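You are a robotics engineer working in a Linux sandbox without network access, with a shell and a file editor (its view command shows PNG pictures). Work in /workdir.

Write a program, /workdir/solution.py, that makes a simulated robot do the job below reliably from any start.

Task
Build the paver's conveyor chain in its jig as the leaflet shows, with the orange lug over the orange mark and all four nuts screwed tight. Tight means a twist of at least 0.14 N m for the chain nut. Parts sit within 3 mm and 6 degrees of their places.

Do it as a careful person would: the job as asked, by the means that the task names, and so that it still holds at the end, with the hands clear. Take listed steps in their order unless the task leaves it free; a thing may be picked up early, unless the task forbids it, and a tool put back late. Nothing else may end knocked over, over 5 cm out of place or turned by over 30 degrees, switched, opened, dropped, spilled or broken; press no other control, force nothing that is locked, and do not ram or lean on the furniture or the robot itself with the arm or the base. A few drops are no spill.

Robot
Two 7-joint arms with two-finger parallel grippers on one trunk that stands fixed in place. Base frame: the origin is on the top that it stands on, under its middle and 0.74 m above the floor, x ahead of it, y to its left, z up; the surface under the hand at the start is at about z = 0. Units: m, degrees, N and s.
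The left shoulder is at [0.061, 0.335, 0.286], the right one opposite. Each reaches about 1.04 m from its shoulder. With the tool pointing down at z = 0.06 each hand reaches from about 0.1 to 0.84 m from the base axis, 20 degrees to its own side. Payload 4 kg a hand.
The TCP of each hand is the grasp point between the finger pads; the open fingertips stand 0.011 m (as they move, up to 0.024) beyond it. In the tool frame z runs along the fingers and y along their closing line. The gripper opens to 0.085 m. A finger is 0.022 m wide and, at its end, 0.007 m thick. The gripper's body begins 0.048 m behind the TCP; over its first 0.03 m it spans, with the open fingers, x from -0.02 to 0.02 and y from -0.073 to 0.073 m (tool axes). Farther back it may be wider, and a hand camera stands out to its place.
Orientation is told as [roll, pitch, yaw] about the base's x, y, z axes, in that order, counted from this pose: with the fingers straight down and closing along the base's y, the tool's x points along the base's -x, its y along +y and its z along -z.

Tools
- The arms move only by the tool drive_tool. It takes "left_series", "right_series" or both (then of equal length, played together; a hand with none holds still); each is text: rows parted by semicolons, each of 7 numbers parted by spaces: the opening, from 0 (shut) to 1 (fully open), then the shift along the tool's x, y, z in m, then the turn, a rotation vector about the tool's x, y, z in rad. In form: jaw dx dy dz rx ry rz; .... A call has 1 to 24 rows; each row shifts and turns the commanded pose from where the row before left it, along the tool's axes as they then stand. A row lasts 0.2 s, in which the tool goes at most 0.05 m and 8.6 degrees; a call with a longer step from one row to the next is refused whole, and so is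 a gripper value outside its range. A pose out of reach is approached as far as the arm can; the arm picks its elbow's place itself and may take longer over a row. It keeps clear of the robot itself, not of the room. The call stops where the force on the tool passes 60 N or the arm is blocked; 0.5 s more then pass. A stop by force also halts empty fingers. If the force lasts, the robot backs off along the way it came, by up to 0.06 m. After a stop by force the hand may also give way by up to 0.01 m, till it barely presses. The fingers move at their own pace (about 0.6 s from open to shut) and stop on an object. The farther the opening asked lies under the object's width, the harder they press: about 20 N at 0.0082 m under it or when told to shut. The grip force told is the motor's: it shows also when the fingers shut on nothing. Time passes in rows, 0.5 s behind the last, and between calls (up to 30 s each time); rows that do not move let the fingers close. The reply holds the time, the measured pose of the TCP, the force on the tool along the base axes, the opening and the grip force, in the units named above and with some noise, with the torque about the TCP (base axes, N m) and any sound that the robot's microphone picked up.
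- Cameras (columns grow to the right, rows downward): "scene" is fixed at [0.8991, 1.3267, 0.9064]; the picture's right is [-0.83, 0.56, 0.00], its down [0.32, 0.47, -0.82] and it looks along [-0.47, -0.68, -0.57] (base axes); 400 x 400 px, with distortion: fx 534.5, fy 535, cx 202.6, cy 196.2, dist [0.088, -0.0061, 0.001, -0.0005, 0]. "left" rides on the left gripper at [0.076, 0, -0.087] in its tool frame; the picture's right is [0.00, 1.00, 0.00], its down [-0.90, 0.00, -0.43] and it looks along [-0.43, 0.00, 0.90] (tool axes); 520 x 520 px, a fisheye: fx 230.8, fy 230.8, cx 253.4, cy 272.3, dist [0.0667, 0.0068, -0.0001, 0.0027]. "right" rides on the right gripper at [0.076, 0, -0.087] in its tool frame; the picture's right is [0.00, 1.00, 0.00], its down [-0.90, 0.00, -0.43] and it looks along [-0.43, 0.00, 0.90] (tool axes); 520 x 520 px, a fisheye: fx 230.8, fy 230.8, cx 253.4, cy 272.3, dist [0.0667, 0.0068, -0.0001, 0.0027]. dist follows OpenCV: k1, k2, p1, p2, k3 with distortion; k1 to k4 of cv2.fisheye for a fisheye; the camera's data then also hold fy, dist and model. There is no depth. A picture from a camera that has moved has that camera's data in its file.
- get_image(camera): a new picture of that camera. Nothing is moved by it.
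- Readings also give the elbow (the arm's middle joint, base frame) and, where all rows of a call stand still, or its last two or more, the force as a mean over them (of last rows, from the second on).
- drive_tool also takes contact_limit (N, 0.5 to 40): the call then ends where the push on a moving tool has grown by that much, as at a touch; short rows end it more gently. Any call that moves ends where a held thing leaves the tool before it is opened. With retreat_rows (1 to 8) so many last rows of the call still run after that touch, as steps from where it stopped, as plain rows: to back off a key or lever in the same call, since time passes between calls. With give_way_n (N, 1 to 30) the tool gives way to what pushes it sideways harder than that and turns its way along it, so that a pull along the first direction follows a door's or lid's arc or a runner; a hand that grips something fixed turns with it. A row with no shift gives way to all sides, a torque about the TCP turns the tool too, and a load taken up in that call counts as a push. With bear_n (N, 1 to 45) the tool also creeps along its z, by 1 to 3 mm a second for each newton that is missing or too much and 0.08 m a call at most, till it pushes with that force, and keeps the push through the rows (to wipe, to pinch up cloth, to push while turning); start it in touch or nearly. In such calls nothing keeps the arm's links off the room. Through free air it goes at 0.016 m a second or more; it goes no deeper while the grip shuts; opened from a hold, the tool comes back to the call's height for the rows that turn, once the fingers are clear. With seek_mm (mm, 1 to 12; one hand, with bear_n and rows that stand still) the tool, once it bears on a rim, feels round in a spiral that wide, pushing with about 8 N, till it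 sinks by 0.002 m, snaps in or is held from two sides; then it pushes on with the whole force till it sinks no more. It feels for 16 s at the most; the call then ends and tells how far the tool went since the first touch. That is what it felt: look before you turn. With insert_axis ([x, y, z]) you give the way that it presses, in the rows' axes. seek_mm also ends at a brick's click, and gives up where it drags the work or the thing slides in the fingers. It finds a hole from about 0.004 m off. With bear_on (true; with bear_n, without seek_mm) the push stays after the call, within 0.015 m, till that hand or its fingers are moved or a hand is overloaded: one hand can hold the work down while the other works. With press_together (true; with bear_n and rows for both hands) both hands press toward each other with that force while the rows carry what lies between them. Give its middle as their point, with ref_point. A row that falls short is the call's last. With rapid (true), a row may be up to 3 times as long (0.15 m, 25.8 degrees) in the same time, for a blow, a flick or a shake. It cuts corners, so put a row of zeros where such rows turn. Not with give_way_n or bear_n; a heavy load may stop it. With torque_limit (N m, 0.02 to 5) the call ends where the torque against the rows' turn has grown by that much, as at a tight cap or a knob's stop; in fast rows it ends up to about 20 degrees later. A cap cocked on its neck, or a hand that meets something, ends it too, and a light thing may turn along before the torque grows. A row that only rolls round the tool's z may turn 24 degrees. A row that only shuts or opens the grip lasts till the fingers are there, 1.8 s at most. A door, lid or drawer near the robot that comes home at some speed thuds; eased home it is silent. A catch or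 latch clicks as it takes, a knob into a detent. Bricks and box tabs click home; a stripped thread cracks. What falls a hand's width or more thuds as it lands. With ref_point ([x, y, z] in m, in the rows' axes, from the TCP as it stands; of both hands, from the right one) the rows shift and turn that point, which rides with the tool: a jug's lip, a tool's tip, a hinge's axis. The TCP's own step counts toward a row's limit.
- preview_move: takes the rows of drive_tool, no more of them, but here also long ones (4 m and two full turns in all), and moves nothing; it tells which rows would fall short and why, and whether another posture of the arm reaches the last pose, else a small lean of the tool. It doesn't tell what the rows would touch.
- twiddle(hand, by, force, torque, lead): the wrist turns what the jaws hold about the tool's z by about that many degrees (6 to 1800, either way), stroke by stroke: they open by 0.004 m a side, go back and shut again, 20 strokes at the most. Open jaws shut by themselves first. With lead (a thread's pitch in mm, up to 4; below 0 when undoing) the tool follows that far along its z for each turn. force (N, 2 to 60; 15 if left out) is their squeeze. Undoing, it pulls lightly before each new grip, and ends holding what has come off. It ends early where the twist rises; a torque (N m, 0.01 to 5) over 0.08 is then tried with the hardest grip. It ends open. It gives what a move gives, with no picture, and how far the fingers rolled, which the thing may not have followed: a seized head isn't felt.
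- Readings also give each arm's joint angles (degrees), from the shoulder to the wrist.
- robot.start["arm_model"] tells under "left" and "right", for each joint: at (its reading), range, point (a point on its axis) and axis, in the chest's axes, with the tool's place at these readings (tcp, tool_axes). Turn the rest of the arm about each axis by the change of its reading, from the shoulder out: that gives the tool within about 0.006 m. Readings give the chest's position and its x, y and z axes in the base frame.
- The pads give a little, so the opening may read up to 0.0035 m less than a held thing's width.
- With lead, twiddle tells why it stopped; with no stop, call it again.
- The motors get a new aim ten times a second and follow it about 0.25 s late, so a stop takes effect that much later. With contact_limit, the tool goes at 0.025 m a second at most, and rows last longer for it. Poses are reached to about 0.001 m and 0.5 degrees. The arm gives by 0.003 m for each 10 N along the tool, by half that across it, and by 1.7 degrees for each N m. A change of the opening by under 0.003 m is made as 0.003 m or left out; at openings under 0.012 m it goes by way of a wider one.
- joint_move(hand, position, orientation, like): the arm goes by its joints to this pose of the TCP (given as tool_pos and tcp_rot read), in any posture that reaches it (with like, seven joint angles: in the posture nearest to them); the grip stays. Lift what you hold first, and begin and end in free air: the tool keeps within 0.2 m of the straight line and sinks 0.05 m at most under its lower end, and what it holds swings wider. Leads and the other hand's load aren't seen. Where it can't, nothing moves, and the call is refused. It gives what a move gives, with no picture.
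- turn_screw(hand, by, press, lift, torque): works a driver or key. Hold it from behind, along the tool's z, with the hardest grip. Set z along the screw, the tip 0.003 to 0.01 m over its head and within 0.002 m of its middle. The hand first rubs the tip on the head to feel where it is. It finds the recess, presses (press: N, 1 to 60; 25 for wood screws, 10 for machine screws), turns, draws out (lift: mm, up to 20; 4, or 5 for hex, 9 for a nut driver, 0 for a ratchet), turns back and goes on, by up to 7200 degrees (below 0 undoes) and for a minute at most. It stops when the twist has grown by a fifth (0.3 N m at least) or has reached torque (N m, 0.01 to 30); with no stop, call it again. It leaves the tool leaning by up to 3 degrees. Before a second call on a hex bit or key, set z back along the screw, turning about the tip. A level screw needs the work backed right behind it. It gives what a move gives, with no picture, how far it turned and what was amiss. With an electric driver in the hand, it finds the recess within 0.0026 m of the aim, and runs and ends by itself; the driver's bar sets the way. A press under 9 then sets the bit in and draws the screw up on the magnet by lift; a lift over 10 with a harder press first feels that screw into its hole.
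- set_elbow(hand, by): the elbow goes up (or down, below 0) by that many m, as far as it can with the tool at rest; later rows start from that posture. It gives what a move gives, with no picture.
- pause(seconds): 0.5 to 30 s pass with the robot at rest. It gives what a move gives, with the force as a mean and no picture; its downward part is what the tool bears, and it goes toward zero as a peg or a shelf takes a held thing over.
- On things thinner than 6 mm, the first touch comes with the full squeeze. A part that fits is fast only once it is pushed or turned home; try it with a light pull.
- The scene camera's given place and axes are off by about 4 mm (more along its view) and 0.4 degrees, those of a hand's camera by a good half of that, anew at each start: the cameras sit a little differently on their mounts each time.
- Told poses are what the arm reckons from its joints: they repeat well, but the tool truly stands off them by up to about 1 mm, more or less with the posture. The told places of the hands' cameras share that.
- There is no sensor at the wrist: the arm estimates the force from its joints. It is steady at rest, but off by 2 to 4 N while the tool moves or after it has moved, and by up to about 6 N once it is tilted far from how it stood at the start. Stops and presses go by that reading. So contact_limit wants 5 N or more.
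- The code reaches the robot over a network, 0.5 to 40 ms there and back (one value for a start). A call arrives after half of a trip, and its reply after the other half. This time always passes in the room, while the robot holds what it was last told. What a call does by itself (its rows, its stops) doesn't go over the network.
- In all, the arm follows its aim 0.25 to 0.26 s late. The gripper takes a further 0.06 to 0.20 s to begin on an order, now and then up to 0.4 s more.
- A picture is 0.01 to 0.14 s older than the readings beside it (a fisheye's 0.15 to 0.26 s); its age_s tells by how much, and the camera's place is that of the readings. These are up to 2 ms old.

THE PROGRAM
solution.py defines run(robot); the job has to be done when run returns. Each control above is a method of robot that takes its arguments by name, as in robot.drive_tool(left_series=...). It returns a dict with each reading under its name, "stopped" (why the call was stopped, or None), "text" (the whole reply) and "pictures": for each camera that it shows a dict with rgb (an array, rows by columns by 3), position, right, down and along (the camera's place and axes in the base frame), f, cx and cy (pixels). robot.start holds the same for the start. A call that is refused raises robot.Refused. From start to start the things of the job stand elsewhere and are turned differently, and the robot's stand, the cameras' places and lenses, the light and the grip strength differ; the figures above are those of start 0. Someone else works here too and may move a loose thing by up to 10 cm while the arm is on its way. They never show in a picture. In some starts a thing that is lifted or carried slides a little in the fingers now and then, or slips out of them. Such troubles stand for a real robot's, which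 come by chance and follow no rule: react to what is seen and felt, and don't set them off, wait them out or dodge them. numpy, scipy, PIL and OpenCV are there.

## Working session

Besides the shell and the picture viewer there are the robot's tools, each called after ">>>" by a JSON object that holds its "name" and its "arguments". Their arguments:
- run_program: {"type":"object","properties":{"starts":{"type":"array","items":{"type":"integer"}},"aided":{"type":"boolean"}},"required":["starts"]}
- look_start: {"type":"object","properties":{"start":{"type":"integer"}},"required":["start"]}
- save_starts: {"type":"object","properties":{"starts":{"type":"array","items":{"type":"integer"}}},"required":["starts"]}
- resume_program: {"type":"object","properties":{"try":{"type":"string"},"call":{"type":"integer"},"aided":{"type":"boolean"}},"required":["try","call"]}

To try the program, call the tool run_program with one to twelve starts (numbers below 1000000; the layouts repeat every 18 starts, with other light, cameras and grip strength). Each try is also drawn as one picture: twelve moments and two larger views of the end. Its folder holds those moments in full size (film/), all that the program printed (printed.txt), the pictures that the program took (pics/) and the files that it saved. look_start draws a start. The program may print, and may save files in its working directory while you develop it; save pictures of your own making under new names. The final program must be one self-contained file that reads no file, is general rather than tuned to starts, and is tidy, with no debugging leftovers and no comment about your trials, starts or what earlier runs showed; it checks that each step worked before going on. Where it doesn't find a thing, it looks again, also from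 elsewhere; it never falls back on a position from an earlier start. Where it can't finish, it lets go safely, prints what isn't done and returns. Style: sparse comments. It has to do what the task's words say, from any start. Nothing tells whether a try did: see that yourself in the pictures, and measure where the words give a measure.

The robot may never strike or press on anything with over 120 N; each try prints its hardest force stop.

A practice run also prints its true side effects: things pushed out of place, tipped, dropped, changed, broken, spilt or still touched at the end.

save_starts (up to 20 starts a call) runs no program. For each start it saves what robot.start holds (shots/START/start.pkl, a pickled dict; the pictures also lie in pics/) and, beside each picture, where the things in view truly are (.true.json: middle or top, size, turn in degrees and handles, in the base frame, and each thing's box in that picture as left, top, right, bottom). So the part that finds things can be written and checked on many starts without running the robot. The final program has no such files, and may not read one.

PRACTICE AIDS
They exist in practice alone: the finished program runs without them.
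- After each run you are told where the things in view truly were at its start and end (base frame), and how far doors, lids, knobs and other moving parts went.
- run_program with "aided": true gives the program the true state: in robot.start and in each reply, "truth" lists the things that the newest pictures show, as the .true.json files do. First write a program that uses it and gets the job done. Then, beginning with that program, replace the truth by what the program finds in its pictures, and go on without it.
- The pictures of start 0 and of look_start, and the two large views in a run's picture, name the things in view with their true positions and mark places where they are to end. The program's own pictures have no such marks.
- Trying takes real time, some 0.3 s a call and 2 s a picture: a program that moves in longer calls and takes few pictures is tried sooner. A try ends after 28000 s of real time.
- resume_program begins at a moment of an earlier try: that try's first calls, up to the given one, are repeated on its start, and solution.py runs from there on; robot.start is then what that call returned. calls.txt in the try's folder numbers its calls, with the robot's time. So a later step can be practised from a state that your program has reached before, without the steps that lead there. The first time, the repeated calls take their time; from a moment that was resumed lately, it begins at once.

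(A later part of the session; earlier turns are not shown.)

```bash
cd /workdir; cat src/30_arm.py src/40_plan.py
```

```text
# ---------------------------------------------------------------- the robot

FULL_OPENING = 0.085
WRIST_TO_TCP = 0.3095
UPPER_ARM, FOREARM = 0.4208, 0.3144
CLEAR_HEIGHT = 0.09
ABOVE_PARTS = Body([block(-1.5, 1.5, -1.5, 1.5, -1, CLEAR_HEIGHT - 0.02)])
HAND_BALLS = [
    (0, 0, -0.088, 0.038), (0, 0, -0.13, 0.04), (0, 0, -0.18, 0.04), (0, 0, -0.24, 0.042),
    (0, 0, -0.31, 0.05), (0.082, 0, -0.102, 0.022), (0.05, 0, -0.125, 0.018),
    (0.065, 0.02, -0.17, 0.028), (0.065, -0.02, -0.17, 0.028), (-0.055, 0, -0.115, 0.026)]
TRUNK = [
    rod((0, 0, 0), (0, 0, 0.09), 0.045), Body([block(-0.12, 0.08, -0.026, 0.026, 0.08, 0.11)]),
    rod((0, 0, 0.1), (-0.09, 0, 0.8), 0.022), rod((-0.11, 0, 0.83), (0.0, 0, 0.83), 0.055),
    rod((0.06, 0.33, 0), (0.06, 0.33, 0.33), 0.05), rod((0.06, -0.33, 0), (0.06, -0.33, 0.33), 0.05)]


def fingertip(opening):
    """How far the fingertips stand beyond the TCP."""
    return np.sqrt(0.057 ** 2 - (opening / 2 - 0.005) ** 2) - 0.0325


@functools.cache
def hand_balls(opening):
    tip, half = fingertip(opening), opening / 2
    finger = [(x, half + 0.0035, tip - 0.0035, 0.0035) for x in (-0.008, 0, 0.008)]
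    finger += [(x, half + 0.005, tip - depth, 0.005) for x in (-0.006, 0.006) for depth in (0.012, 0.022)]
    finger += [(0, half + 0.01, tip - 0.036, 0.011), (0, half + 0.016, tip - 0.058, 0.017),
               (0, 0.04 + 0.16 * opening, -0.075, 0.02)]
    return np.array(finger + [(x, -y, z, r) for x, y, z, r in finger] + HAND_BALLS)


class Linkage:
    """How an arm stands, elbow up, for a pose of the tool or a stack of them."""

    def __init__(self, start, name):
        model = start["arm_model"][name]
        points = Pose(start["chest position"], np.array(start["chest axes"]).T)(model["point"])
        self.shoulder = np.append(points[0, :2], points[1, 2])
        self.sense = np.sign(model["axis"][0][2])

    def distance(self, points):
        return norm((points - self.shoulder)[..., :2])

    def joints(self, pose):
        wrist = pose.p - WRIST_TO_TCP * pose.R[..., 2]
        span = norm(wrist - self.shoulder)[..., None]
        along = (wrist - self.shoulder) / span
        upward = UP - along * along[..., 2:]
        foot = (span ** 2 + UPPER_ARM ** 2 - FOREARM ** 2) / (2 * span)
        rise = np.sqrt(np.maximum(UPPER_ARM ** 2 - foot ** 2, 0)) / norm(upward)[..., None]
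        return self.shoulder + foot * along + rise * upward, wrist

    def spare(self, pose):
        """About how far the wrist is from where a joint reaches its limit."""
        elbow, wrist = self.joints(pose)
        span, out = norm(wrist - self.shoulder), self.distance(wrist)
        bend = ((wrist - elbow) * pose.R[..., 2]).sum(-1) / FOREARM
        return np.min([span - 0.25, 0.725 - span, out - 0.15, 0.3 * (bend + 0.39)], axis=0)

    def balls(self, pose):
        elbow, wrist = self.joints(pose)
        upper = [self.shoulder + t * (elbow - self.shoulder) for t in (0.5, 0.75, 1)]
        return sized(np.stack(upper + [elbow + t * (wrist - elbow) for t in (0.2, 0.4, 0.6, 0.8)], -2), 0.048)

    def polar(self, pose):
        """Wrist distance and heading, TCP height, and the tool's yaw and lean from that heading."""
        _, y, z = np.moveaxis(pose.R, -1, 0)
        out = (pose.p - WRIST_TO_TCP * z - self.shoulder)[..., :2]
        outward = out / norm(out)[..., None]
        leftward = outward[..., ::-1] * (-1, 1)
        heading = np.degrees(np.arctan2(out[..., 1], out[..., 0]))
        closing = y + y[..., 2:] / np.maximum(1 - z[..., 2:], 1e-9) * (z - UP)
        yaw = np.degrees(np.arctan2(-closing[..., 0], closing[..., 1])) - heading
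        lean = z[..., :2] / np.sinc(np.arccos(np.clip(-z[..., 2:], -1, 1)) / np.pi)
        return np.stack([norm(out), heading, pose.p[..., 2], yaw % 360,
                         (lean * leftward).sum(-1), -(lean * outward).sum(-1)], -1)

    def from_polar(self, distance, heading, z, yaw, side=0.0, inward=0.0):
        facing = about("z", heading)
        R = facing @ turn((side, inward, 0)) @ pointing_down(yaw)
        p = self.shoulder + distance * facing[:, 0] + WRIST_TO_TCP * R[:, 2]
        return Pose((p[0], p[1], z), R)


def subdivide(pose_at, start):
    """Poses along pose_at(0..1) that lie no more than a row apart."""
    count = 1
    while True:
        poses = [start] + [pose_at(k / count) for k in range(1, count + 1)]
        worst = max(max(norm(b.p - a.p) / 0.047, norm((a.R - b.R).ravel()) / 0.202)
                    for a, b in zip(poses, poses[1:]))
        if worst <= 1:
            return poses[1:]
        count = max(count + 1, int(count * worst))


def straight(start, goal):
    spin = turn_vector(start.R.T @ goal.R)
    return subdivide(lambda t: Pose(start.p + t * (goal.p - start.p), start.R @ turn(t * spin)), start)


def detours(start, goal):
    """Ways between two polar poses as lists of keys, the shorter ones first."""
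    def length(keys):
        return norm(np.diff(keys, axis=0) * (1, 0.008, 1, 0.006, 0.3, 0.3)).sum()

    chance = np.random.default_rng(0)
    ways = [[start, goal]]
    for _ in range(1000):
        a, b = start.copy(), goal.copy()
        for key in (a, b):
            key[2] = max(key[2], chance.uniform(0, 0.4))
        vias = [a + t * (b - a) for t in np.sort(chance.uniform(-0.3, 1.3, chance.integers(3)).clip(0, 1))]
        for via in vias:
            free = [chance.triangular(0.26, 0.26, 0.62), via[1] + chance.normal(0, 15), chance.uniform(0.12, 0.5),
                    chance.uniform(40, 320), 0, 0]
            via[:] = np.where(chance.random(6) < 0.55, free, via)
        ways.append([start, a, *vias, b, goal])
    return sorted({round(length(keys), 3): keys for keys in ways[::-1]}.values(), key=length)


class Hand:
    def __init__(self, robot, name):
        self.robot, self.name = robot, name
        self.linkage = Linkage(robot.start, name)
        self.opening = FULL_OPENING
        self.load = np.zeros((0, 4))
        self.shunned, self.trail = [], []
        self.read(robot.start, lost=True)
        self.mount, self.mount_error = self.pose.inverse() @ camera_pose(robot.start["pictures"][name]), np.zeros(6)

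    def read(self, reply, lost=False):
        """Takes the readings; the commanded pose is estimated afresh when it is lost."""
        def value(key):
            return np.array(reply[f"{self.name}_{key}"], float)
        R = Rotation.from_euler("xyz", value("tcp_rot"), degrees=True).as_matrix() @ TOOL_DOWN
        self.pose = Pose(value("tool_pos"), R)
        self.width, self.elbow, self.roll = float(value("grip_width")), value("elbow"), value("joint angles")[6]
        if lost:
            self.aim, self.agreed = self.pose, 1

    def rows(self, poses):
        rows = []
        for a, b in zip([self.aim] + poses, poses):
            step = [self.opening / FULL_OPENING, *a.local(b.p), *turn_vector(a.R.T @ b.R)]
            rows.append(" ".join(f"{value:.6f}" for value in step))
        return {f"{self.name}_series": "; ".join(rows)}

    def drive(self, poses, **options):
        """Runs through the poses; returns why it was stopped, if it was."""
        for first in range(0, len(poses), 24):
            batch = poses[first:first + 24]
            reply = self.robot.drive_tool(**self.rows(batch), **options)
            self.read(reply)
            miss = self.pose.p - batch[-1].p
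            twist = turn_vector(batch[-1].R.T @ self.pose.R)
            if reply["stopped"] or norm(miss) > 0.006 or norm(twist) > 0.04:
                self.read(reply, lost=True)
                return reply["stopped"] or "it fell short"
            self.aim = batch[-1]
        self.agreed = min(self.agreed + 1, 12)
        self.aim = Pose(self.aim.p + miss / self.agreed, self.aim.R @ turn(twist / self.agreed))
        return None

    def lower(self, goal, rims=(), limit=12):
        """Goes over the goal and down to it by feel, slowly at the end and at the rims' heights above it."""
        top = max(self.aim.p[2] - goal.p[2], 1e-4)
        poses = straight(self.aim, goal.shifted(top * UP))
        if len(poses) > 1 or norm(poses[0].p - self.aim.p) > 0.01:
            why, poses = self.drive(poses), []
            if why:
                return why
        while top > 0:
            ahead = max([rim for rim in rims if rim - 0.004 < top] + [0])
            top = max(top - np.clip(top - ahead - 0.003, 0.0017, 0.04), 0)
            poses.append(goal.shifted(top * UP))
        return self.drive(poses, contact_limit=limit)

    def hover(self, pose):
        """The pose straight above in which the hand and its load clear the tops of the parts."""
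        return pose.shifted(max(CLEAR_HEIGHT - lowest(self.shape(pose)), 0) * UP)

    def rise(self, **options):
        goal = self.hover(self.aim)
        if goal.p[2] < self.aim.p[2] + 0.012:
            return None
        loosened = self.aim.shifted(0.01 * UP)
        return self.drive([loosened] + straight(loosened, goal), **options)

    def jaws(self, opening):
        self.opening = min(opening, FULL_OPENING)
        self.read(self.robot.drive_tool(**self.rows([self.aim])))

    def twiddle(self, sense, torque):
        """Turns a nut down (sense 1) or up (-1); returns how many turns it made and why it stopped."""
        reply = self.robot.twiddle(hand=self.name, by=1800 * sense, torque=torque, lead=1000 * LEAD * sense)
        self.read(reply, lost=True)
        self.opening = self.width
        return abs(reply["fingers rolled"]) / 360, reply["stopped"]

    def shape(self, pose):
        return carried(pose, np.vstack([hand_balls(self.opening), self.load]))

    def bodies(self):
        wrist = self.linkage.joints(self.pose)[1]
        return [rod(self.linkage.shoulder, self.elbow, 0.055), rod(self.elbow, wrist, 0.05),
                rod(wrist - 0.05 * self.pose.R[:, 2], self.pose((0, 0, 0.02)), 0.075)]

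    def routes(self, goal, room, robot):
        """Clear ways round the shoulder to the goal, as keys and as poses; the last ones back out first."""
        def margins(poses):
            return np.concatenate([gaps(self.shape(poses), room + robot), gaps(self.linkage.balls(poses), room),
                                   self.linkage.spare(poses)[:, None] + 0.012], -1).min(0)

        def follow(keys, route):
            if (margins(stack([self.linkage.from_polar(*key) for key in keys])) <= need).any():
                return None
            for one, two in zip(keys, keys[1:]):
                if norm(two - one) > 1e-6:
                    route = route + subdivide(lambda t: self.linkage.from_polar(*(one + t * (two - one))), route[-1])
            return route if (margins(stack(route)) > need).all() else None

        start = self.linkage.polar(self.aim)
        by_joint = 180 + self.linkage.sense * self.roll
        start[3] = by_joint + wrap(start[3] - by_joint)
        need = np.minimum(margins(stack([self.aim, goal])) - 0.002, 0.012)
        retreat = [key + (0, 0, max(start[2] + 0.02 - key[2], 0), 0, 0, 0) for key in self.trail[-2::-1]]
        for lead in [start], [start, *retreat]:
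            back = follow(lead, [self.aim])
            if back:
                ways = ((keys, follow(keys, back)) for keys in detours(lead[-1], self.linkage.polar(goal)))
                yield from itertools.islice(((keys, route[1:] or [goal]) for keys, route in ways if route), 15)
            need = np.minimum(need, 0.006)

    def travel(self, goal, room, robot, then=()):
        """Goes to the goal if there is a way there, and on from there through the further poses."""
        room = [*room, ABOVE_PARTS]
        body = np.vstack([self.shape(goal), self.linkage.balls(goal)])
        if self.linkage.spare(goal) < -0.005 or clearance(body, room) < 0:
            return False
        for keys, route in self.routes(goal, room, robot):
            every = -(-len(route) // (24 - len(then)))
            verdict = self.robot.preview_move(**self.rows([*route[::-every][::-1], *then]))["text"]
            if "no clear posture" in verdict:
                break
            if "fall short" not in verdict:
                if abs(keys[-1][1] - keys[0][1]) > 15:
                    self.trail = keys
                why = self.drive(route)
                if why:
                    raise Trouble(f"the {self.name} arm was stopped on its way: {why}")
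                if self.linkage.joints(self.pose)[0][2] - self.elbow[2] > 0.012:
                    self.read(self.robot.set_elbow(hand=self.name, by=0.3))
                return True
        return False


# ---------------------------------------------------------------- planning grasps

class Pinch(NamedTuple):
    """Where the pads close on a part: over a point, between two heights. Yaw 0 closes along its y."""
    point: tuple
    yaws: tuple
    width: float
    low: float
    high: float

    @property
    def opening(self):
        return min(self.width + 0.014, FULL_OPENING)

    @functools.cache
    def tools(self, pitches, backs=(0,)):
        """Poses of the tool in the part's frame, drawn back by so much, in which the pads still bear."""
        tip, tools = fingertip(self.width), []
        pad = np.array([(x, 0, tip - depth) for x in np.linspace(-0.011, 0.011, 12)
                        for depth in np.arange(0, 0.035, 0.001)])
        line = [(*self.point, z) for z in np.arange(self.low, self.high, 0.0003)]
        for yaw, pitch, back in itertools.product(self.yaws, pitches, backs):
            R = pointing_down(yaw, pitch)
            points = pad @ R.T
            z = self.low - points[:, 2].min()
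            centre = points[points[:, 2] + z < self.high, :2].mean(0)
            tool = Pose((*(self.point - centre), z), R) @ Pose(-back * UP)
            across_pad, _, along_pad = tool.local(line).T
            if not back or ((abs(across_pad) < 0.01) & (along_pad < tip - 0.002)).sum() > 12:
                tools.append((tool, 50 * back))
        return tools


ANY_YAW = tuple(range(0, 360, 30))
BY_EDGES = [Pinch((x, 0), (0,), 0.036, 0.0015, PLATE) for x in (0, -0.026)]
# The first pinch of each kind is the one that is firm enough for fitting.
PINCHES = {
    "pin link": [Pinch((0, 0), (90,), 0.076, 0.028, 0.064), Pinch(HOLES[0], ANY_YAW, 0.012, 0.03, 0.064)],
    "bushed link": [BY_EDGES[0], Pinch(HOLES[0], ANY_YAW, 0.02, 0.012, 0.038)],
    "roller": [Pinch((0, 0), (0,), 0.032, 0.005, 0.025)],
    "inner bar": BY_EDGES,
    "outer bar": BY_EDGES,
    "lug bar": [Pinch((0, 0.011), (0, 180), 0.058, 0.0015, PLATE),
                *[Pinch((x, 0), (0, 180), 0.036, 0.0015, PLATE) for x in (-0.036, 0.036)]],
    "nut": [Pinch((0, 0), (0,), 0.019, 0.002, 0.011), Pinch((0, 0), (90,), 0.0219, 0.002, 0.011)],
}
FINGERTIPS = Pinch((0, 0), (), 0, 0, 0)
STAGING_COST = 3
DRAG = 0.04


class Plan(NamedTuple):
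    cost: float
    hand: Hand
    part: Part
    pinch: Pinch
    tool: Pose
    source: Pose
    target: Pose = None


def headroom(shape):
    """How much lower a hand of this shape may go over the bench."""
    return np.minimum(lowest(shape) - 0.0012, lowest(shape[..., -len(HAND_BALLS):, :]) - 0.008)


def station_costs(hand, poses, pinch, bodies):
    """How awkward it is to come straight down to each tool pose; infinite where it can't be done."""
    tools, linkage = stack(poses), hand.linkage
    _, _, _, yaw, side, inward = linkage.polar(tools).T
    roll, lean = abs(yaw - 180) + abs(np.degrees(side)), np.degrees(np.hypot(side, inward))
    spare = np.minimum(linkage.spare(tools), linkage.spare(tools.shifted(CLEAR_HEIGHT * UP)))
    able = (spare > 0) & (roll < 166) & (lean < 66) & (headroom(carried(tools, hand_balls(pinch.width))) > 0)
    costs = lean / 80 + (lean / 60) ** 4 + roll / 600 + np.maximum(roll - 140, 0) / 50
    costs += np.maximum(0.025 - spare, 0) * 30
    for pose in hand.shunned:
        same = norm((tools.R - pose.R).reshape(-1, 9)) < 0.45
        costs += (norm(tools.p - pose.p) < 0.04) * (0.5 + 3 * same)
    if able.any():
        tools = Pose(tools.p[able], tools.R[able])
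        shape = carried(tools, hand_balls(pinch.opening))
        swept = [shape + (0, 0, z, 0) for z in (0.002, 0.012, 0.027, 0.05, 0.08)]
        room = gaps(np.concatenate([*swept, linkage.balls(tools)], 1), bodies, enough=0.015)
        costs[able] += np.where(room.min(1) < 0.0025, np.inf, ((1 - room / 0.015) ** 2).sum(1))
    return np.where(able, costs, np.inf)


def takings(hand, part, pinch, tools, bodies):
    """For each pose of the tool on the part that can be reached, the best way to take it so."""
    sources = alike(part.kind, part.pose)
    costs = station_costs(hand, [source @ tool for tool, _ in tools for source in sources], pinch, bodies)
    return [Plan(cost + row.min(), hand, part, pinch, tool, sources[row.argmin()])
            for (tool, cost), row in zip(tools, costs.reshape(len(tools), -1)) if row.min() < np.inf]


def with_target(plan, targets, costs, bodies):
    costs = costs + station_costs(plan.hand, [target @ plan.tool for target in targets], plan.pinch, bodies)
    return plan._replace(cost=plan.cost + costs.min(), target=targets[costs.argmin()])


def with_landing(plan, landings, bodies):
    """Ends the plan on a free spot. A part let go a little tilted falls upright; else it stays lying."""
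    upright = swing(plan.tool.R[:, 2], -UP)
    lean, targets, costs = np.degrees(norm(upright)), [], []
    shape = carried(plan.tool, hand_balls(plan.pinch.width))
    for tilt in sorted({min(tilt, lean) for tilt in (0, 12, 24, 180)}):
        tilted = Pose(R=turn(upright * tilt / max(lean, 1)))
        foot = lowest(carried(tilted, rim_balls(plan.part.kind)))
        fall = max(foot - headroom(carried(tilted, shape)) + 0.0002, 0)
        cost = 250 * fall + (5 if tilt > 24 else tilt / 30 + (0 < tilt and lean < 35))
        targets += [pose @ tilted.shifted((fall - foot) * UP) for pose, _ in landings]
        costs += [cost + later + norm(pose.p - plan.source.p) for pose, later in landings]
    return with_target(plan, targets, np.array(costs), bodies)


def cheapest(plans):
    return min((plan for plan in plans if plan.cost < np.inf), key=lambda plan: plan.cost, default=None)


def fitting_plan(hand, part, seat, bodies):
    """The best way to bring the part straight to its seat; a far-stretched arm is less exact."""
    if part.pose.tilt > 5:
        return None
    pinch, others = PINCHES[part.kind][0], [body for body in bodies if body is not part]
    tools = pinch.tools((0,) if part.kind == "nut" else (-20, -10, 0, 10, 20))
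    stretch = 25 * max(hand.linkage.distance(seat.p) - 0.55, 0)
    targets = alike(part.kind, seat, any_yaw=part.kind == "nut")
    return cheapest(with_target(plan, targets, stretch, others) for plan in takings(hand, part, pinch, tools, bodies))


def staging_plan(hand, part, landings, bodies):
    """The best way to stand the part on a free spot, from where it can be fitted."""
    plans, best = [], None
    for index, pinch in enumerate(PINCHES[part.kind]):
        tools = pinch.tools(tuple(range(-100, 101, 10)), (0, 0.004, 0.008, 0.012))
        plans += takings(hand, part, pinch, [(tool, cost + (index > 0)) for tool, cost in tools], bodies)
    for plan in sorted(plans, key=lambda plan: plan.cost)[:40]:
        if landings and (best is None or plan.cost + 0.3 < best.cost):
            plan = with_landing(plan, landings, [body for body in bodies if body is not part])
            best = cheapest([plan, best or plan])
    return best and best._replace(cost=best.cost + STAGING_COST, target=None)


def dragging_plan(hand, part, bodies, loose):
    """The best way to draw the part into the open, with the shut fingertips pressing on its top."""
    others = [body for body in bodies if body is not part]
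    shifts = np.array([about("z", part.pose.yaw + 90 + yaw) @ (DRAG, 0, 0) for yaw in ANY_YAW])
    rim = carried(part.pose.shifted(0.001 * UP), rim_balls(part.kind))[:, :3]
    room = gaps(sized(np.stack([rim + share * shifts[:, None] for share in (0.2, 0.5, 1)], 1), 0), others, 0.02)
    firmness = [0.15 if body in loose else 1 for body in others]
    crowding = ((1 - 50 * room + 3 * (room < 0)) * firmness).sum((1, 2))
    plans = []
    for yaw, pitch in itertools.product(ANY_YAW, (-20, 0, 20)):
        R = pointing_down(part.pose.yaw + yaw, pitch)
        within = Pose(part.pose(middle(part.kind)) - fingertip(0) * R[:, 2], R)
        tools = [within.shifted(z * UP) for z in np.arange(0.05, -0.03, -0.001)]
        tool = tools[(clearance(carried(stack(tools), hand_balls(0)), [part]) < 0.004).argmax()]
        costs = station_costs(hand, [tool.shifted(shift) for shift in (0 * UP, *shifts)], FINGERTIPS, others)
        costs = costs[0] + costs[1:] + crowding
        plans.append(Plan(costs.min(), hand, part, FINGERTIPS, tool, Pose(), Pose(shifts[costs.argmin()])))
    return cheapest(plans)
```

```bash
cd /workdir; sed -n 1,310p src/50_job.py
```

```text
# ---------------------------------------------------------------- the job

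# Places of the hands as wrist distance and heading from the shoulder, TCP height and tool yaw.
PARKS = {"left": [(0.36, 70, 0.3, 150), (0.45, 60, 0.25, 180), (0.45, 75, 0.25, 90)],
         "right": [(0.26, -10, 0.5, 300), (0.27, 0, 0.48, 220), (0.27, 10, 0.45, 120)]}
SURVEY = {"left": [(0.27, -25, 0.22, 90), (0.26, -72, 0.22, 110), (0.48, -62, 0.22, 150), (0.43, -18, 0.22, 180),
                   (0.54, 8, 0.22, 180), (0.47, 33, 0.22, 180), (0.27, 40, 0.22, 120)],
          "right": [(0.44, 80, 0.22, 90), (0.27, 66, 0.22, 140), (0.27, 45, 0.22, 180)]}
BACK_WALL = block(-1, 1, -1, -0.39, 0, 0.43)
BEHIND_JIG = block(-1, 1, -1, -0.125, 0, 0.28)


class Workplace:
    """What is known of the bench, and how the hands get about and look at it."""

    def __init__(self, robot):
        self.robot = robot
        self.hands = [Hand(robot, "right"), Hand(robot, "left")]
        self.busy = list(self.hands)
        self.jig = self.leaflet = None
        self.furniture, self.rack, self.loose, self.mounted = [], [], [], []
        self.last_seen, self.doubted = None, []

    def room(self):
        return self.furniture + self.rack + self.loose + self.mounted

    def missing(self):
        counts = {kind: count - sum(part.kind == kind for part in self.loose + self.mounted)
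                  for kind, count in COUNTS.items()}
        return {kind: count for kind, count in counts.items() if count > 0}

    def remaining(self):
        return [step for step in RECIPE if all(part.step != step for part in self.mounted)]

    def other(self, hand):
        return self.hands[hand is self.hands[0]]

    def cross(self, hand, goal, then=()):
        return hand.travel(goal, self.room(), TRUNK + self.other(hand).bodies(), then)

    def park(self, hand):
        if any(self.cross(hand, hand.linkage.from_polar(*place)) for place in PARKS[hand.name]):
            self.busy.remove(hand)

    def go(self, hand, goal, then=()):
        """Parks the other hand and brings this one to the goal; False if there is no way."""
        if self.other(hand) in self.busy:
            self.park(self.other(hand))
        if hand not in self.busy:
            self.busy.append(hand)
        return self.cross(hand, goal, then)

    def look(self, hand):
        hand.drive([hand.aim])
        picture = self.robot.get_image(camera=hand.name)["pictures"][hand.name]
        return View(picture, hand)

    def tour(self, hand, poses):
        return [self.look(hand) for pose in poses if self.go(hand, pose)]

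    def learn(self):
        self.spot_jig()
        views = []
        for hand in self.hands:
            views += self.calibrate_on_jig(hand)
            views += self.tour(hand, [hand.linkage.from_polar(*place) for place in SURVEY[hand.name]])
        self.loose = self.search(views, self.missing())
        bars = [part.pose.p for part in self.loose if part.pose.p[2] > RACK_TOP / 2]
        if bars:
            u, v, _ = self.jig.local(bars).T
            self.rack = [Body([block(u.min() - 0.045, u.max() + 0.045, np.median(v) - 0.034,
                                     np.median(v) + 0.034, 0, RACK_TOP)], self.jig)]

    def spot_jig(self):
        pictures = self.robot.start["pictures"]
        views = [View(pictures["scene"])] + [View(pictures[hand.name], hand) for hand in self.hands]
        self.jig = find_jig(views)
        for yaw in (90, 180, 270):
            if self.jig is None:
                hand = self.hands[1]
                views += self.tour(hand, [hand.linkage.from_polar(0.3, -20, 0.4, yaw)])
                self.jig = find_jig(views)
        if self.jig is None:
            raise Trouble("the jig is not to be seen")
        self.furniture = [Body([BEHIND_JIG, BACK_WALL], self.jig)]

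    def calibrate_on_jig(self, hand):
        views = []
        for height in (0.12, 0.15, 0.18):
            poses = []
            for u, yaw in ((0.05, 65), (0.05, 155), (-0.07, 245), (-0.07, 335)):
                pose = Pose(self.jig((u, 0, height)), pointing_down(self.jig.yaw + yaw))
                relative = hand.linkage.polar(pose)[3]
                poses.append(Pose(pose.p, about("z", np.clip(relative, 20, 340) - relative) @ pose.R))
            views += self.tour(hand, sorted(poses, key=lambda pose: -hand.linkage.polar(pose)[3]))
            if len(views) < 3:
                continue
            hand.mount_error, jig, support = calibrate(views, Body(JIG, find_jig(views) or self.jig))
            if support > 0.5:
                self.jig, self.leaflet = jig, find_leaflet(views, jig) or self.leaflet
                self.furniture = [Body(JIG, jig), Body([BACK_WALL], jig), self.leaflet or Body([BEHIND_JIG], jig)]
                if self.leaflet or height > 0.16:
                    return views
        raise Trouble("the jig does not look as it should")

    def search(self, views, wanted):
        eyes = np.array([view.camera.p for view in views])
        reach = 0.05 + 0.7 * eyes[:, 2].max()
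        known = TRUNK + self.furniture + self.loose + self.mounted
        return Search(views, eyes.min(0) - reach, eyes.max(0) + reach).parts(wanted, known)

    def measure_loose(self, view, part):
        """Fits a loose part to the view; False if it is not there."""
        others = [Body(DECK, self.jig)] + [other for other in self.loose + self.mounted if other is not part]
        if len(visible_edges(view, part, others)) < 0.4 * len(features(part.kind)[0][1]):
            return True
        pose, support = fit([view], part, ON_BENCH, others, windows=(6, 3, 1.5, 1.5))
        if support < 0.6 or norm(pose.p - part.pose.p) > 0.001:
            again = best_fit([view], part, ON_BENCH, others, 0.003, spins=part.spins())
            pose, support = again if again[1] > support else (pose, support)
        if support > 0.38:
            part.pose = pose
        return support > 0.38

    def review(self, view, focus):
        """Measures the loose parts round a point afresh, and forgets those that have gone."""
        self.loose = [part for part in self.loose
                      if norm((part.pose.p - focus)[:2]) > 0.13 or self.measure_loose(view, part)]

    def look_round(self, point, yaws):
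        """Views of a point on the bench from several sides."""
        def ease(hand):
            return abs(hand.linkage.distance(point) - 0.42) + 0.1 * (hand not in self.busy)

        views = []
        for hand in sorted(self.hands, key=ease):
            ahead = hand.linkage.polar(hand.aim)[3] < 180
            for yaw in (yaws if ahead else yaws[::-1]) if len(views) < 3 else ():
                for back, height in ((0, 0.15), (0.05, 0.17), (0.1, 0.2), (0.16, 0.22)):
                    spot = point + back * self.jig.R[:, 1] * np.sign(0.05 - self.jig.local(point)[1])
                    distance, heading, *_ = hand.linkage.polar(Pose(spot, TOOL_DOWN))
                    hand.opening = FULL_OPENING
                    found = self.tour(hand, [hand.linkage.from_polar(np.clip(distance, 0.265, 0.66), heading, height, yaw)])
                    views += found
                    if found:
                        break
        return views

    def in_the_way(self, kind):
        """The loose parts that lie on the jig, and those of this kind that lie against it."""
        def gap(part):
            outline = self.jig.local(carried(part.pose, rim_balls(part.kind))[:, :3]) * (1, 1, 0)
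            return JIG[0].distance(outline + BASE_TOP / 2 * UP).min()

        return [part for part in self.loose if gap(part) < (0.01 if part.kind == kind else -0.004)]

    def hunt(self, kind, seat):
        """Looks for the missing parts where one was last seen, then all over the bench."""
        tiles = self.jig([(u, v, 0) for u in (-0.4, -0.16, 0.08, 0.32, 0.52) for v in (-0.07, 0.18)])
        tiles, sides = sorted(tiles, key=lambda tile: norm(tile - self.last_seen)), ((70, 180, 290), (30, 130, 240))
        for yaws, tile in [*itertools.product(sides, [self.last_seen]), *itertools.product(sides, tiles)]:
            views = self.look_round(tile, yaws)
            if len(views) < 2:
                continue
            self.review(max(views, key=lambda view: view.quality(tile * (1, 1, 0))), tile)
            for lost in [lost for lost, count in self.missing().items() for _ in range(count)]:
                hints = [part.pose for part in self.search(views, {lost: 2})] + [seat] * (lost == kind)
                search = StraySearch(views, self.jig, self.loose + self.mounted, self.leaflet)
                part = search.find(lost, tile, 0.2, hints)
                if part.score > 0.8 + 0.1 * sum(norm(part.pose.p - point) < 0.03 for point in self.doubted):
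                    self.loose.append(part)
            if kind not in self.missing() or self.in_the_way(kind):
                return True
        return False

    def landings(self, part):
        """Free places for the part, each with the cost of taking it from there with the arm nearest the jig."""
        fitter = min(self.hands, key=lambda hand: hand.linkage.distance(self.jig.p))
        spots = self.jig([(u, v, 0) for u in np.arange(-0.35, 0.43, 0.02) for v in np.arange(-0.15, 0.21, 0.02)])
        spots = spots[abs(fitter.linkage.distance(spots) - 0.44) < 0.16]
        bodies = TRUNK + [body for body in self.room() if body is not part]
        room = clearance(sized(spots + 0.005 * UP, rim_balls(part.kind)[:, 0].max() + 0.012)[:, None], bodies)
        chosen = []
        for index in np.argsort(0.02 * norm(spots - self.jig.p) - room):
            if room[index] > 0 and all(norm(spots[index] - spot) > 0.06 for spot in chosen):
                chosen.append(spots[index])
        poses = [level(*spot[:2], 0, yaw) for spot in chosen[:24] for yaw in ANY_YAW]
        if not poses:
            return []
        pinch = PINCHES[part.kind][0]
        grasps = [variant @ tool for pose in poses for variant in alike(part.kind, pose) for tool, _ in pinch.tools((0,))]
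        costs = station_costs(fitter, grasps, pinch, bodies).reshape(len(poses), -1).min(1)
        return [(pose, cost) for pose, cost in zip(poses, costs) if cost < 2]

    def jig_in(self, view, focus, held=()):
        pose, support = fit([view], Body(JIG, self.jig), (0.003, 0.003, 0.002, 0, 0, 0.005), [*held, *self.loose],
                            self.mounted, near=focus)
        if support < 0.3:
            raise Trouble("the jig is not seen well")
        return pose

    def nearby(self, focus, held=()):
        """The fitted parts round a point, each with the bodies that may hide it."""
        return [(part, [Body(DECK, self.jig), *held, *[other for other in self.mounted if other is not part]])
                for part in self.mounted if norm((part.pose.p - focus)[:2]) < 0.1]

    def track_chain(self, view, focus, held=()):
        """Brings the jig and the parts on it into line with the picture."""
        pose = self.jig_in(view, focus, held)
        shift, self.jig = pose @ self.jig.inverse(), pose
        for part in self.mounted:
            part.pose = shift @ part.pose
        for part, others in self.nearby(focus, held):
            spin = 0 if part.kind == "roller" else 0.003
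            found, support = fit([view], part, (2e-4, 2e-4, 0, 0, 0, spin), others, windows=(2.5, 1.5, 1.5))
            if support > 0.3:
                part.pose = found

    def inspect(self, focus, new=()):
        """Measures the chain round a point from several sides; what isn't seen counts as lost."""
        views, all_known = self.look_round(focus, (70, 180, 290)), not self.missing()
        for view in views:
            view.camera = self.jig @ self.jig_in(view, focus, new).inverse() @ view.camera
        for part, others in self.nearby(focus, new):
            found, support = best_fit(views, part, part.play(), others, 0.0015, part.spins())
            if support > 0.3:
                part.pose = found
            if support < 0.5 and all_known and len(views) > 2 and self.uncovered(part):
                self.mounted.remove(part)
                self.last_seen = part.pose.p
        return views

    def uncovered(self, part):
        """Whether a fitted part could be taken off again as it is."""
        _, u, z = part.step
        return not any(abs(other.step[1] - u) <= 1 and other.step[2] > z for other in self.mounted)

    def seat(self, kind, u, z):
        """Where a part belongs, going by the pins and bushes as they stand."""
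        nominal = self.jig @ level(u * PITCH, 0, z)
        if kind == "pin link":
            return nominal
        carrier = "bushed link" if kind in ("roller", "inner bar") else "pin link"
        pegs = [part.pose((*hole, 0)) for part in self.mounted if part.kind == carrier for hole in HOLES]
        pegs = np.array(pegs + [self.jig((*post.corners[0], 0)) for post in POSTS if carrier == "pin link"])
        holes = nominal([(0, 0, 0)] if kind in ROUND else [(*hole, 0) for hole in HOLES])
        mates = np.array([pegs[norm((pegs - hole)[:, :2]).argmin()] for hole in holes])
        along = mates[-1] - mates[0] if len(mates) > 1 else nominal.R[:, 0]
        return level(*mates.mean(0)[:2], nominal.p[2], np.degrees(np.arctan2(along[1], along[0])))


SPIN = {"roller": 0, "pin link": 0.1, "nut": 0.1}


def sits(kind, pose, seat):
    off = seat.inverse() @ pose
    turned = kind not in ROUND and abs(wrap(off.yaw, SYMMETRY[kind])) > 4
    return norm(off.p[:2]) < 0.0028 and abs(off.p[2]) < 0.0022 and off.tilt < 4 and not turned


def require(why, what):
    if why:
        raise Trouble(f"{what} was stopped ({why})")


class Job(Workplace):
    def __init__(self, robot):
        super().__init__(robot)
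        self.plan = self.held = self.tightened = None

    # ---- taking and leaving parts

    def choose(self, kind, seat):
        """The best plan for a part of this kind. Whatever lies in the way is taken first."""
        def best(plans):
            return cheapest(plan._replace(cost=plan.cost + 0.5 * (plan.hand not in self.busy))
                            for plan in plans if plan)

        parts = self.in_the_way(kind) or [part for part in self.loose if part.kind == kind]
        pairs, bodies = list(itertools.product(self.hands, parts)), TRUNK + self.room()
        plan = best(fitting_plan(hand, part, seat, bodies) for hand, part in pairs if part.kind == kind)
        if plan is None or (plan.cost > STAGING_COST + 1 and not plan.part.staged):
            plan = best([plan] + [staging_plan(hand, part, self.landings(part), bodies) for hand, part in pairs])
        plan = plan or best(dragging_plan(hand, part, bodies, self.loose) for hand, part in pairs)
        if plan is None or plan.part.misses > 3:
            part = plan.part if plan else parts[0]
            self.last_seen = part.pose.p
            self.doubted.append(part.pose.p)
            self.loose.remove(part)
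            raise Trouble(f"the {part.kind} can't be taken as it seems to lie")
        return plan

    def approach(self, hand, goal):
        """Brings the hand over a pose to which it can then be lowered."""
        if self.go(hand, hand.hover(goal), then=[goal]):
            return True
        hand.shunned.append(goal)
        return False

    def fetch(self, plan):
        hand, part, pinch = plan.hand, plan.part, plan.pinch
        part.pose, self.last_seen, hand.opening = plan.source, plan.source.p, pinch.opening
        if not self.approach(hand, plan.source @ plan.tool):
            part.misses += 1
            raise Trouble(f"there is no way to the {part.kind}")
        view = self.look(hand)
        self.review(view, part.pose.p)
        if self.missing():
```

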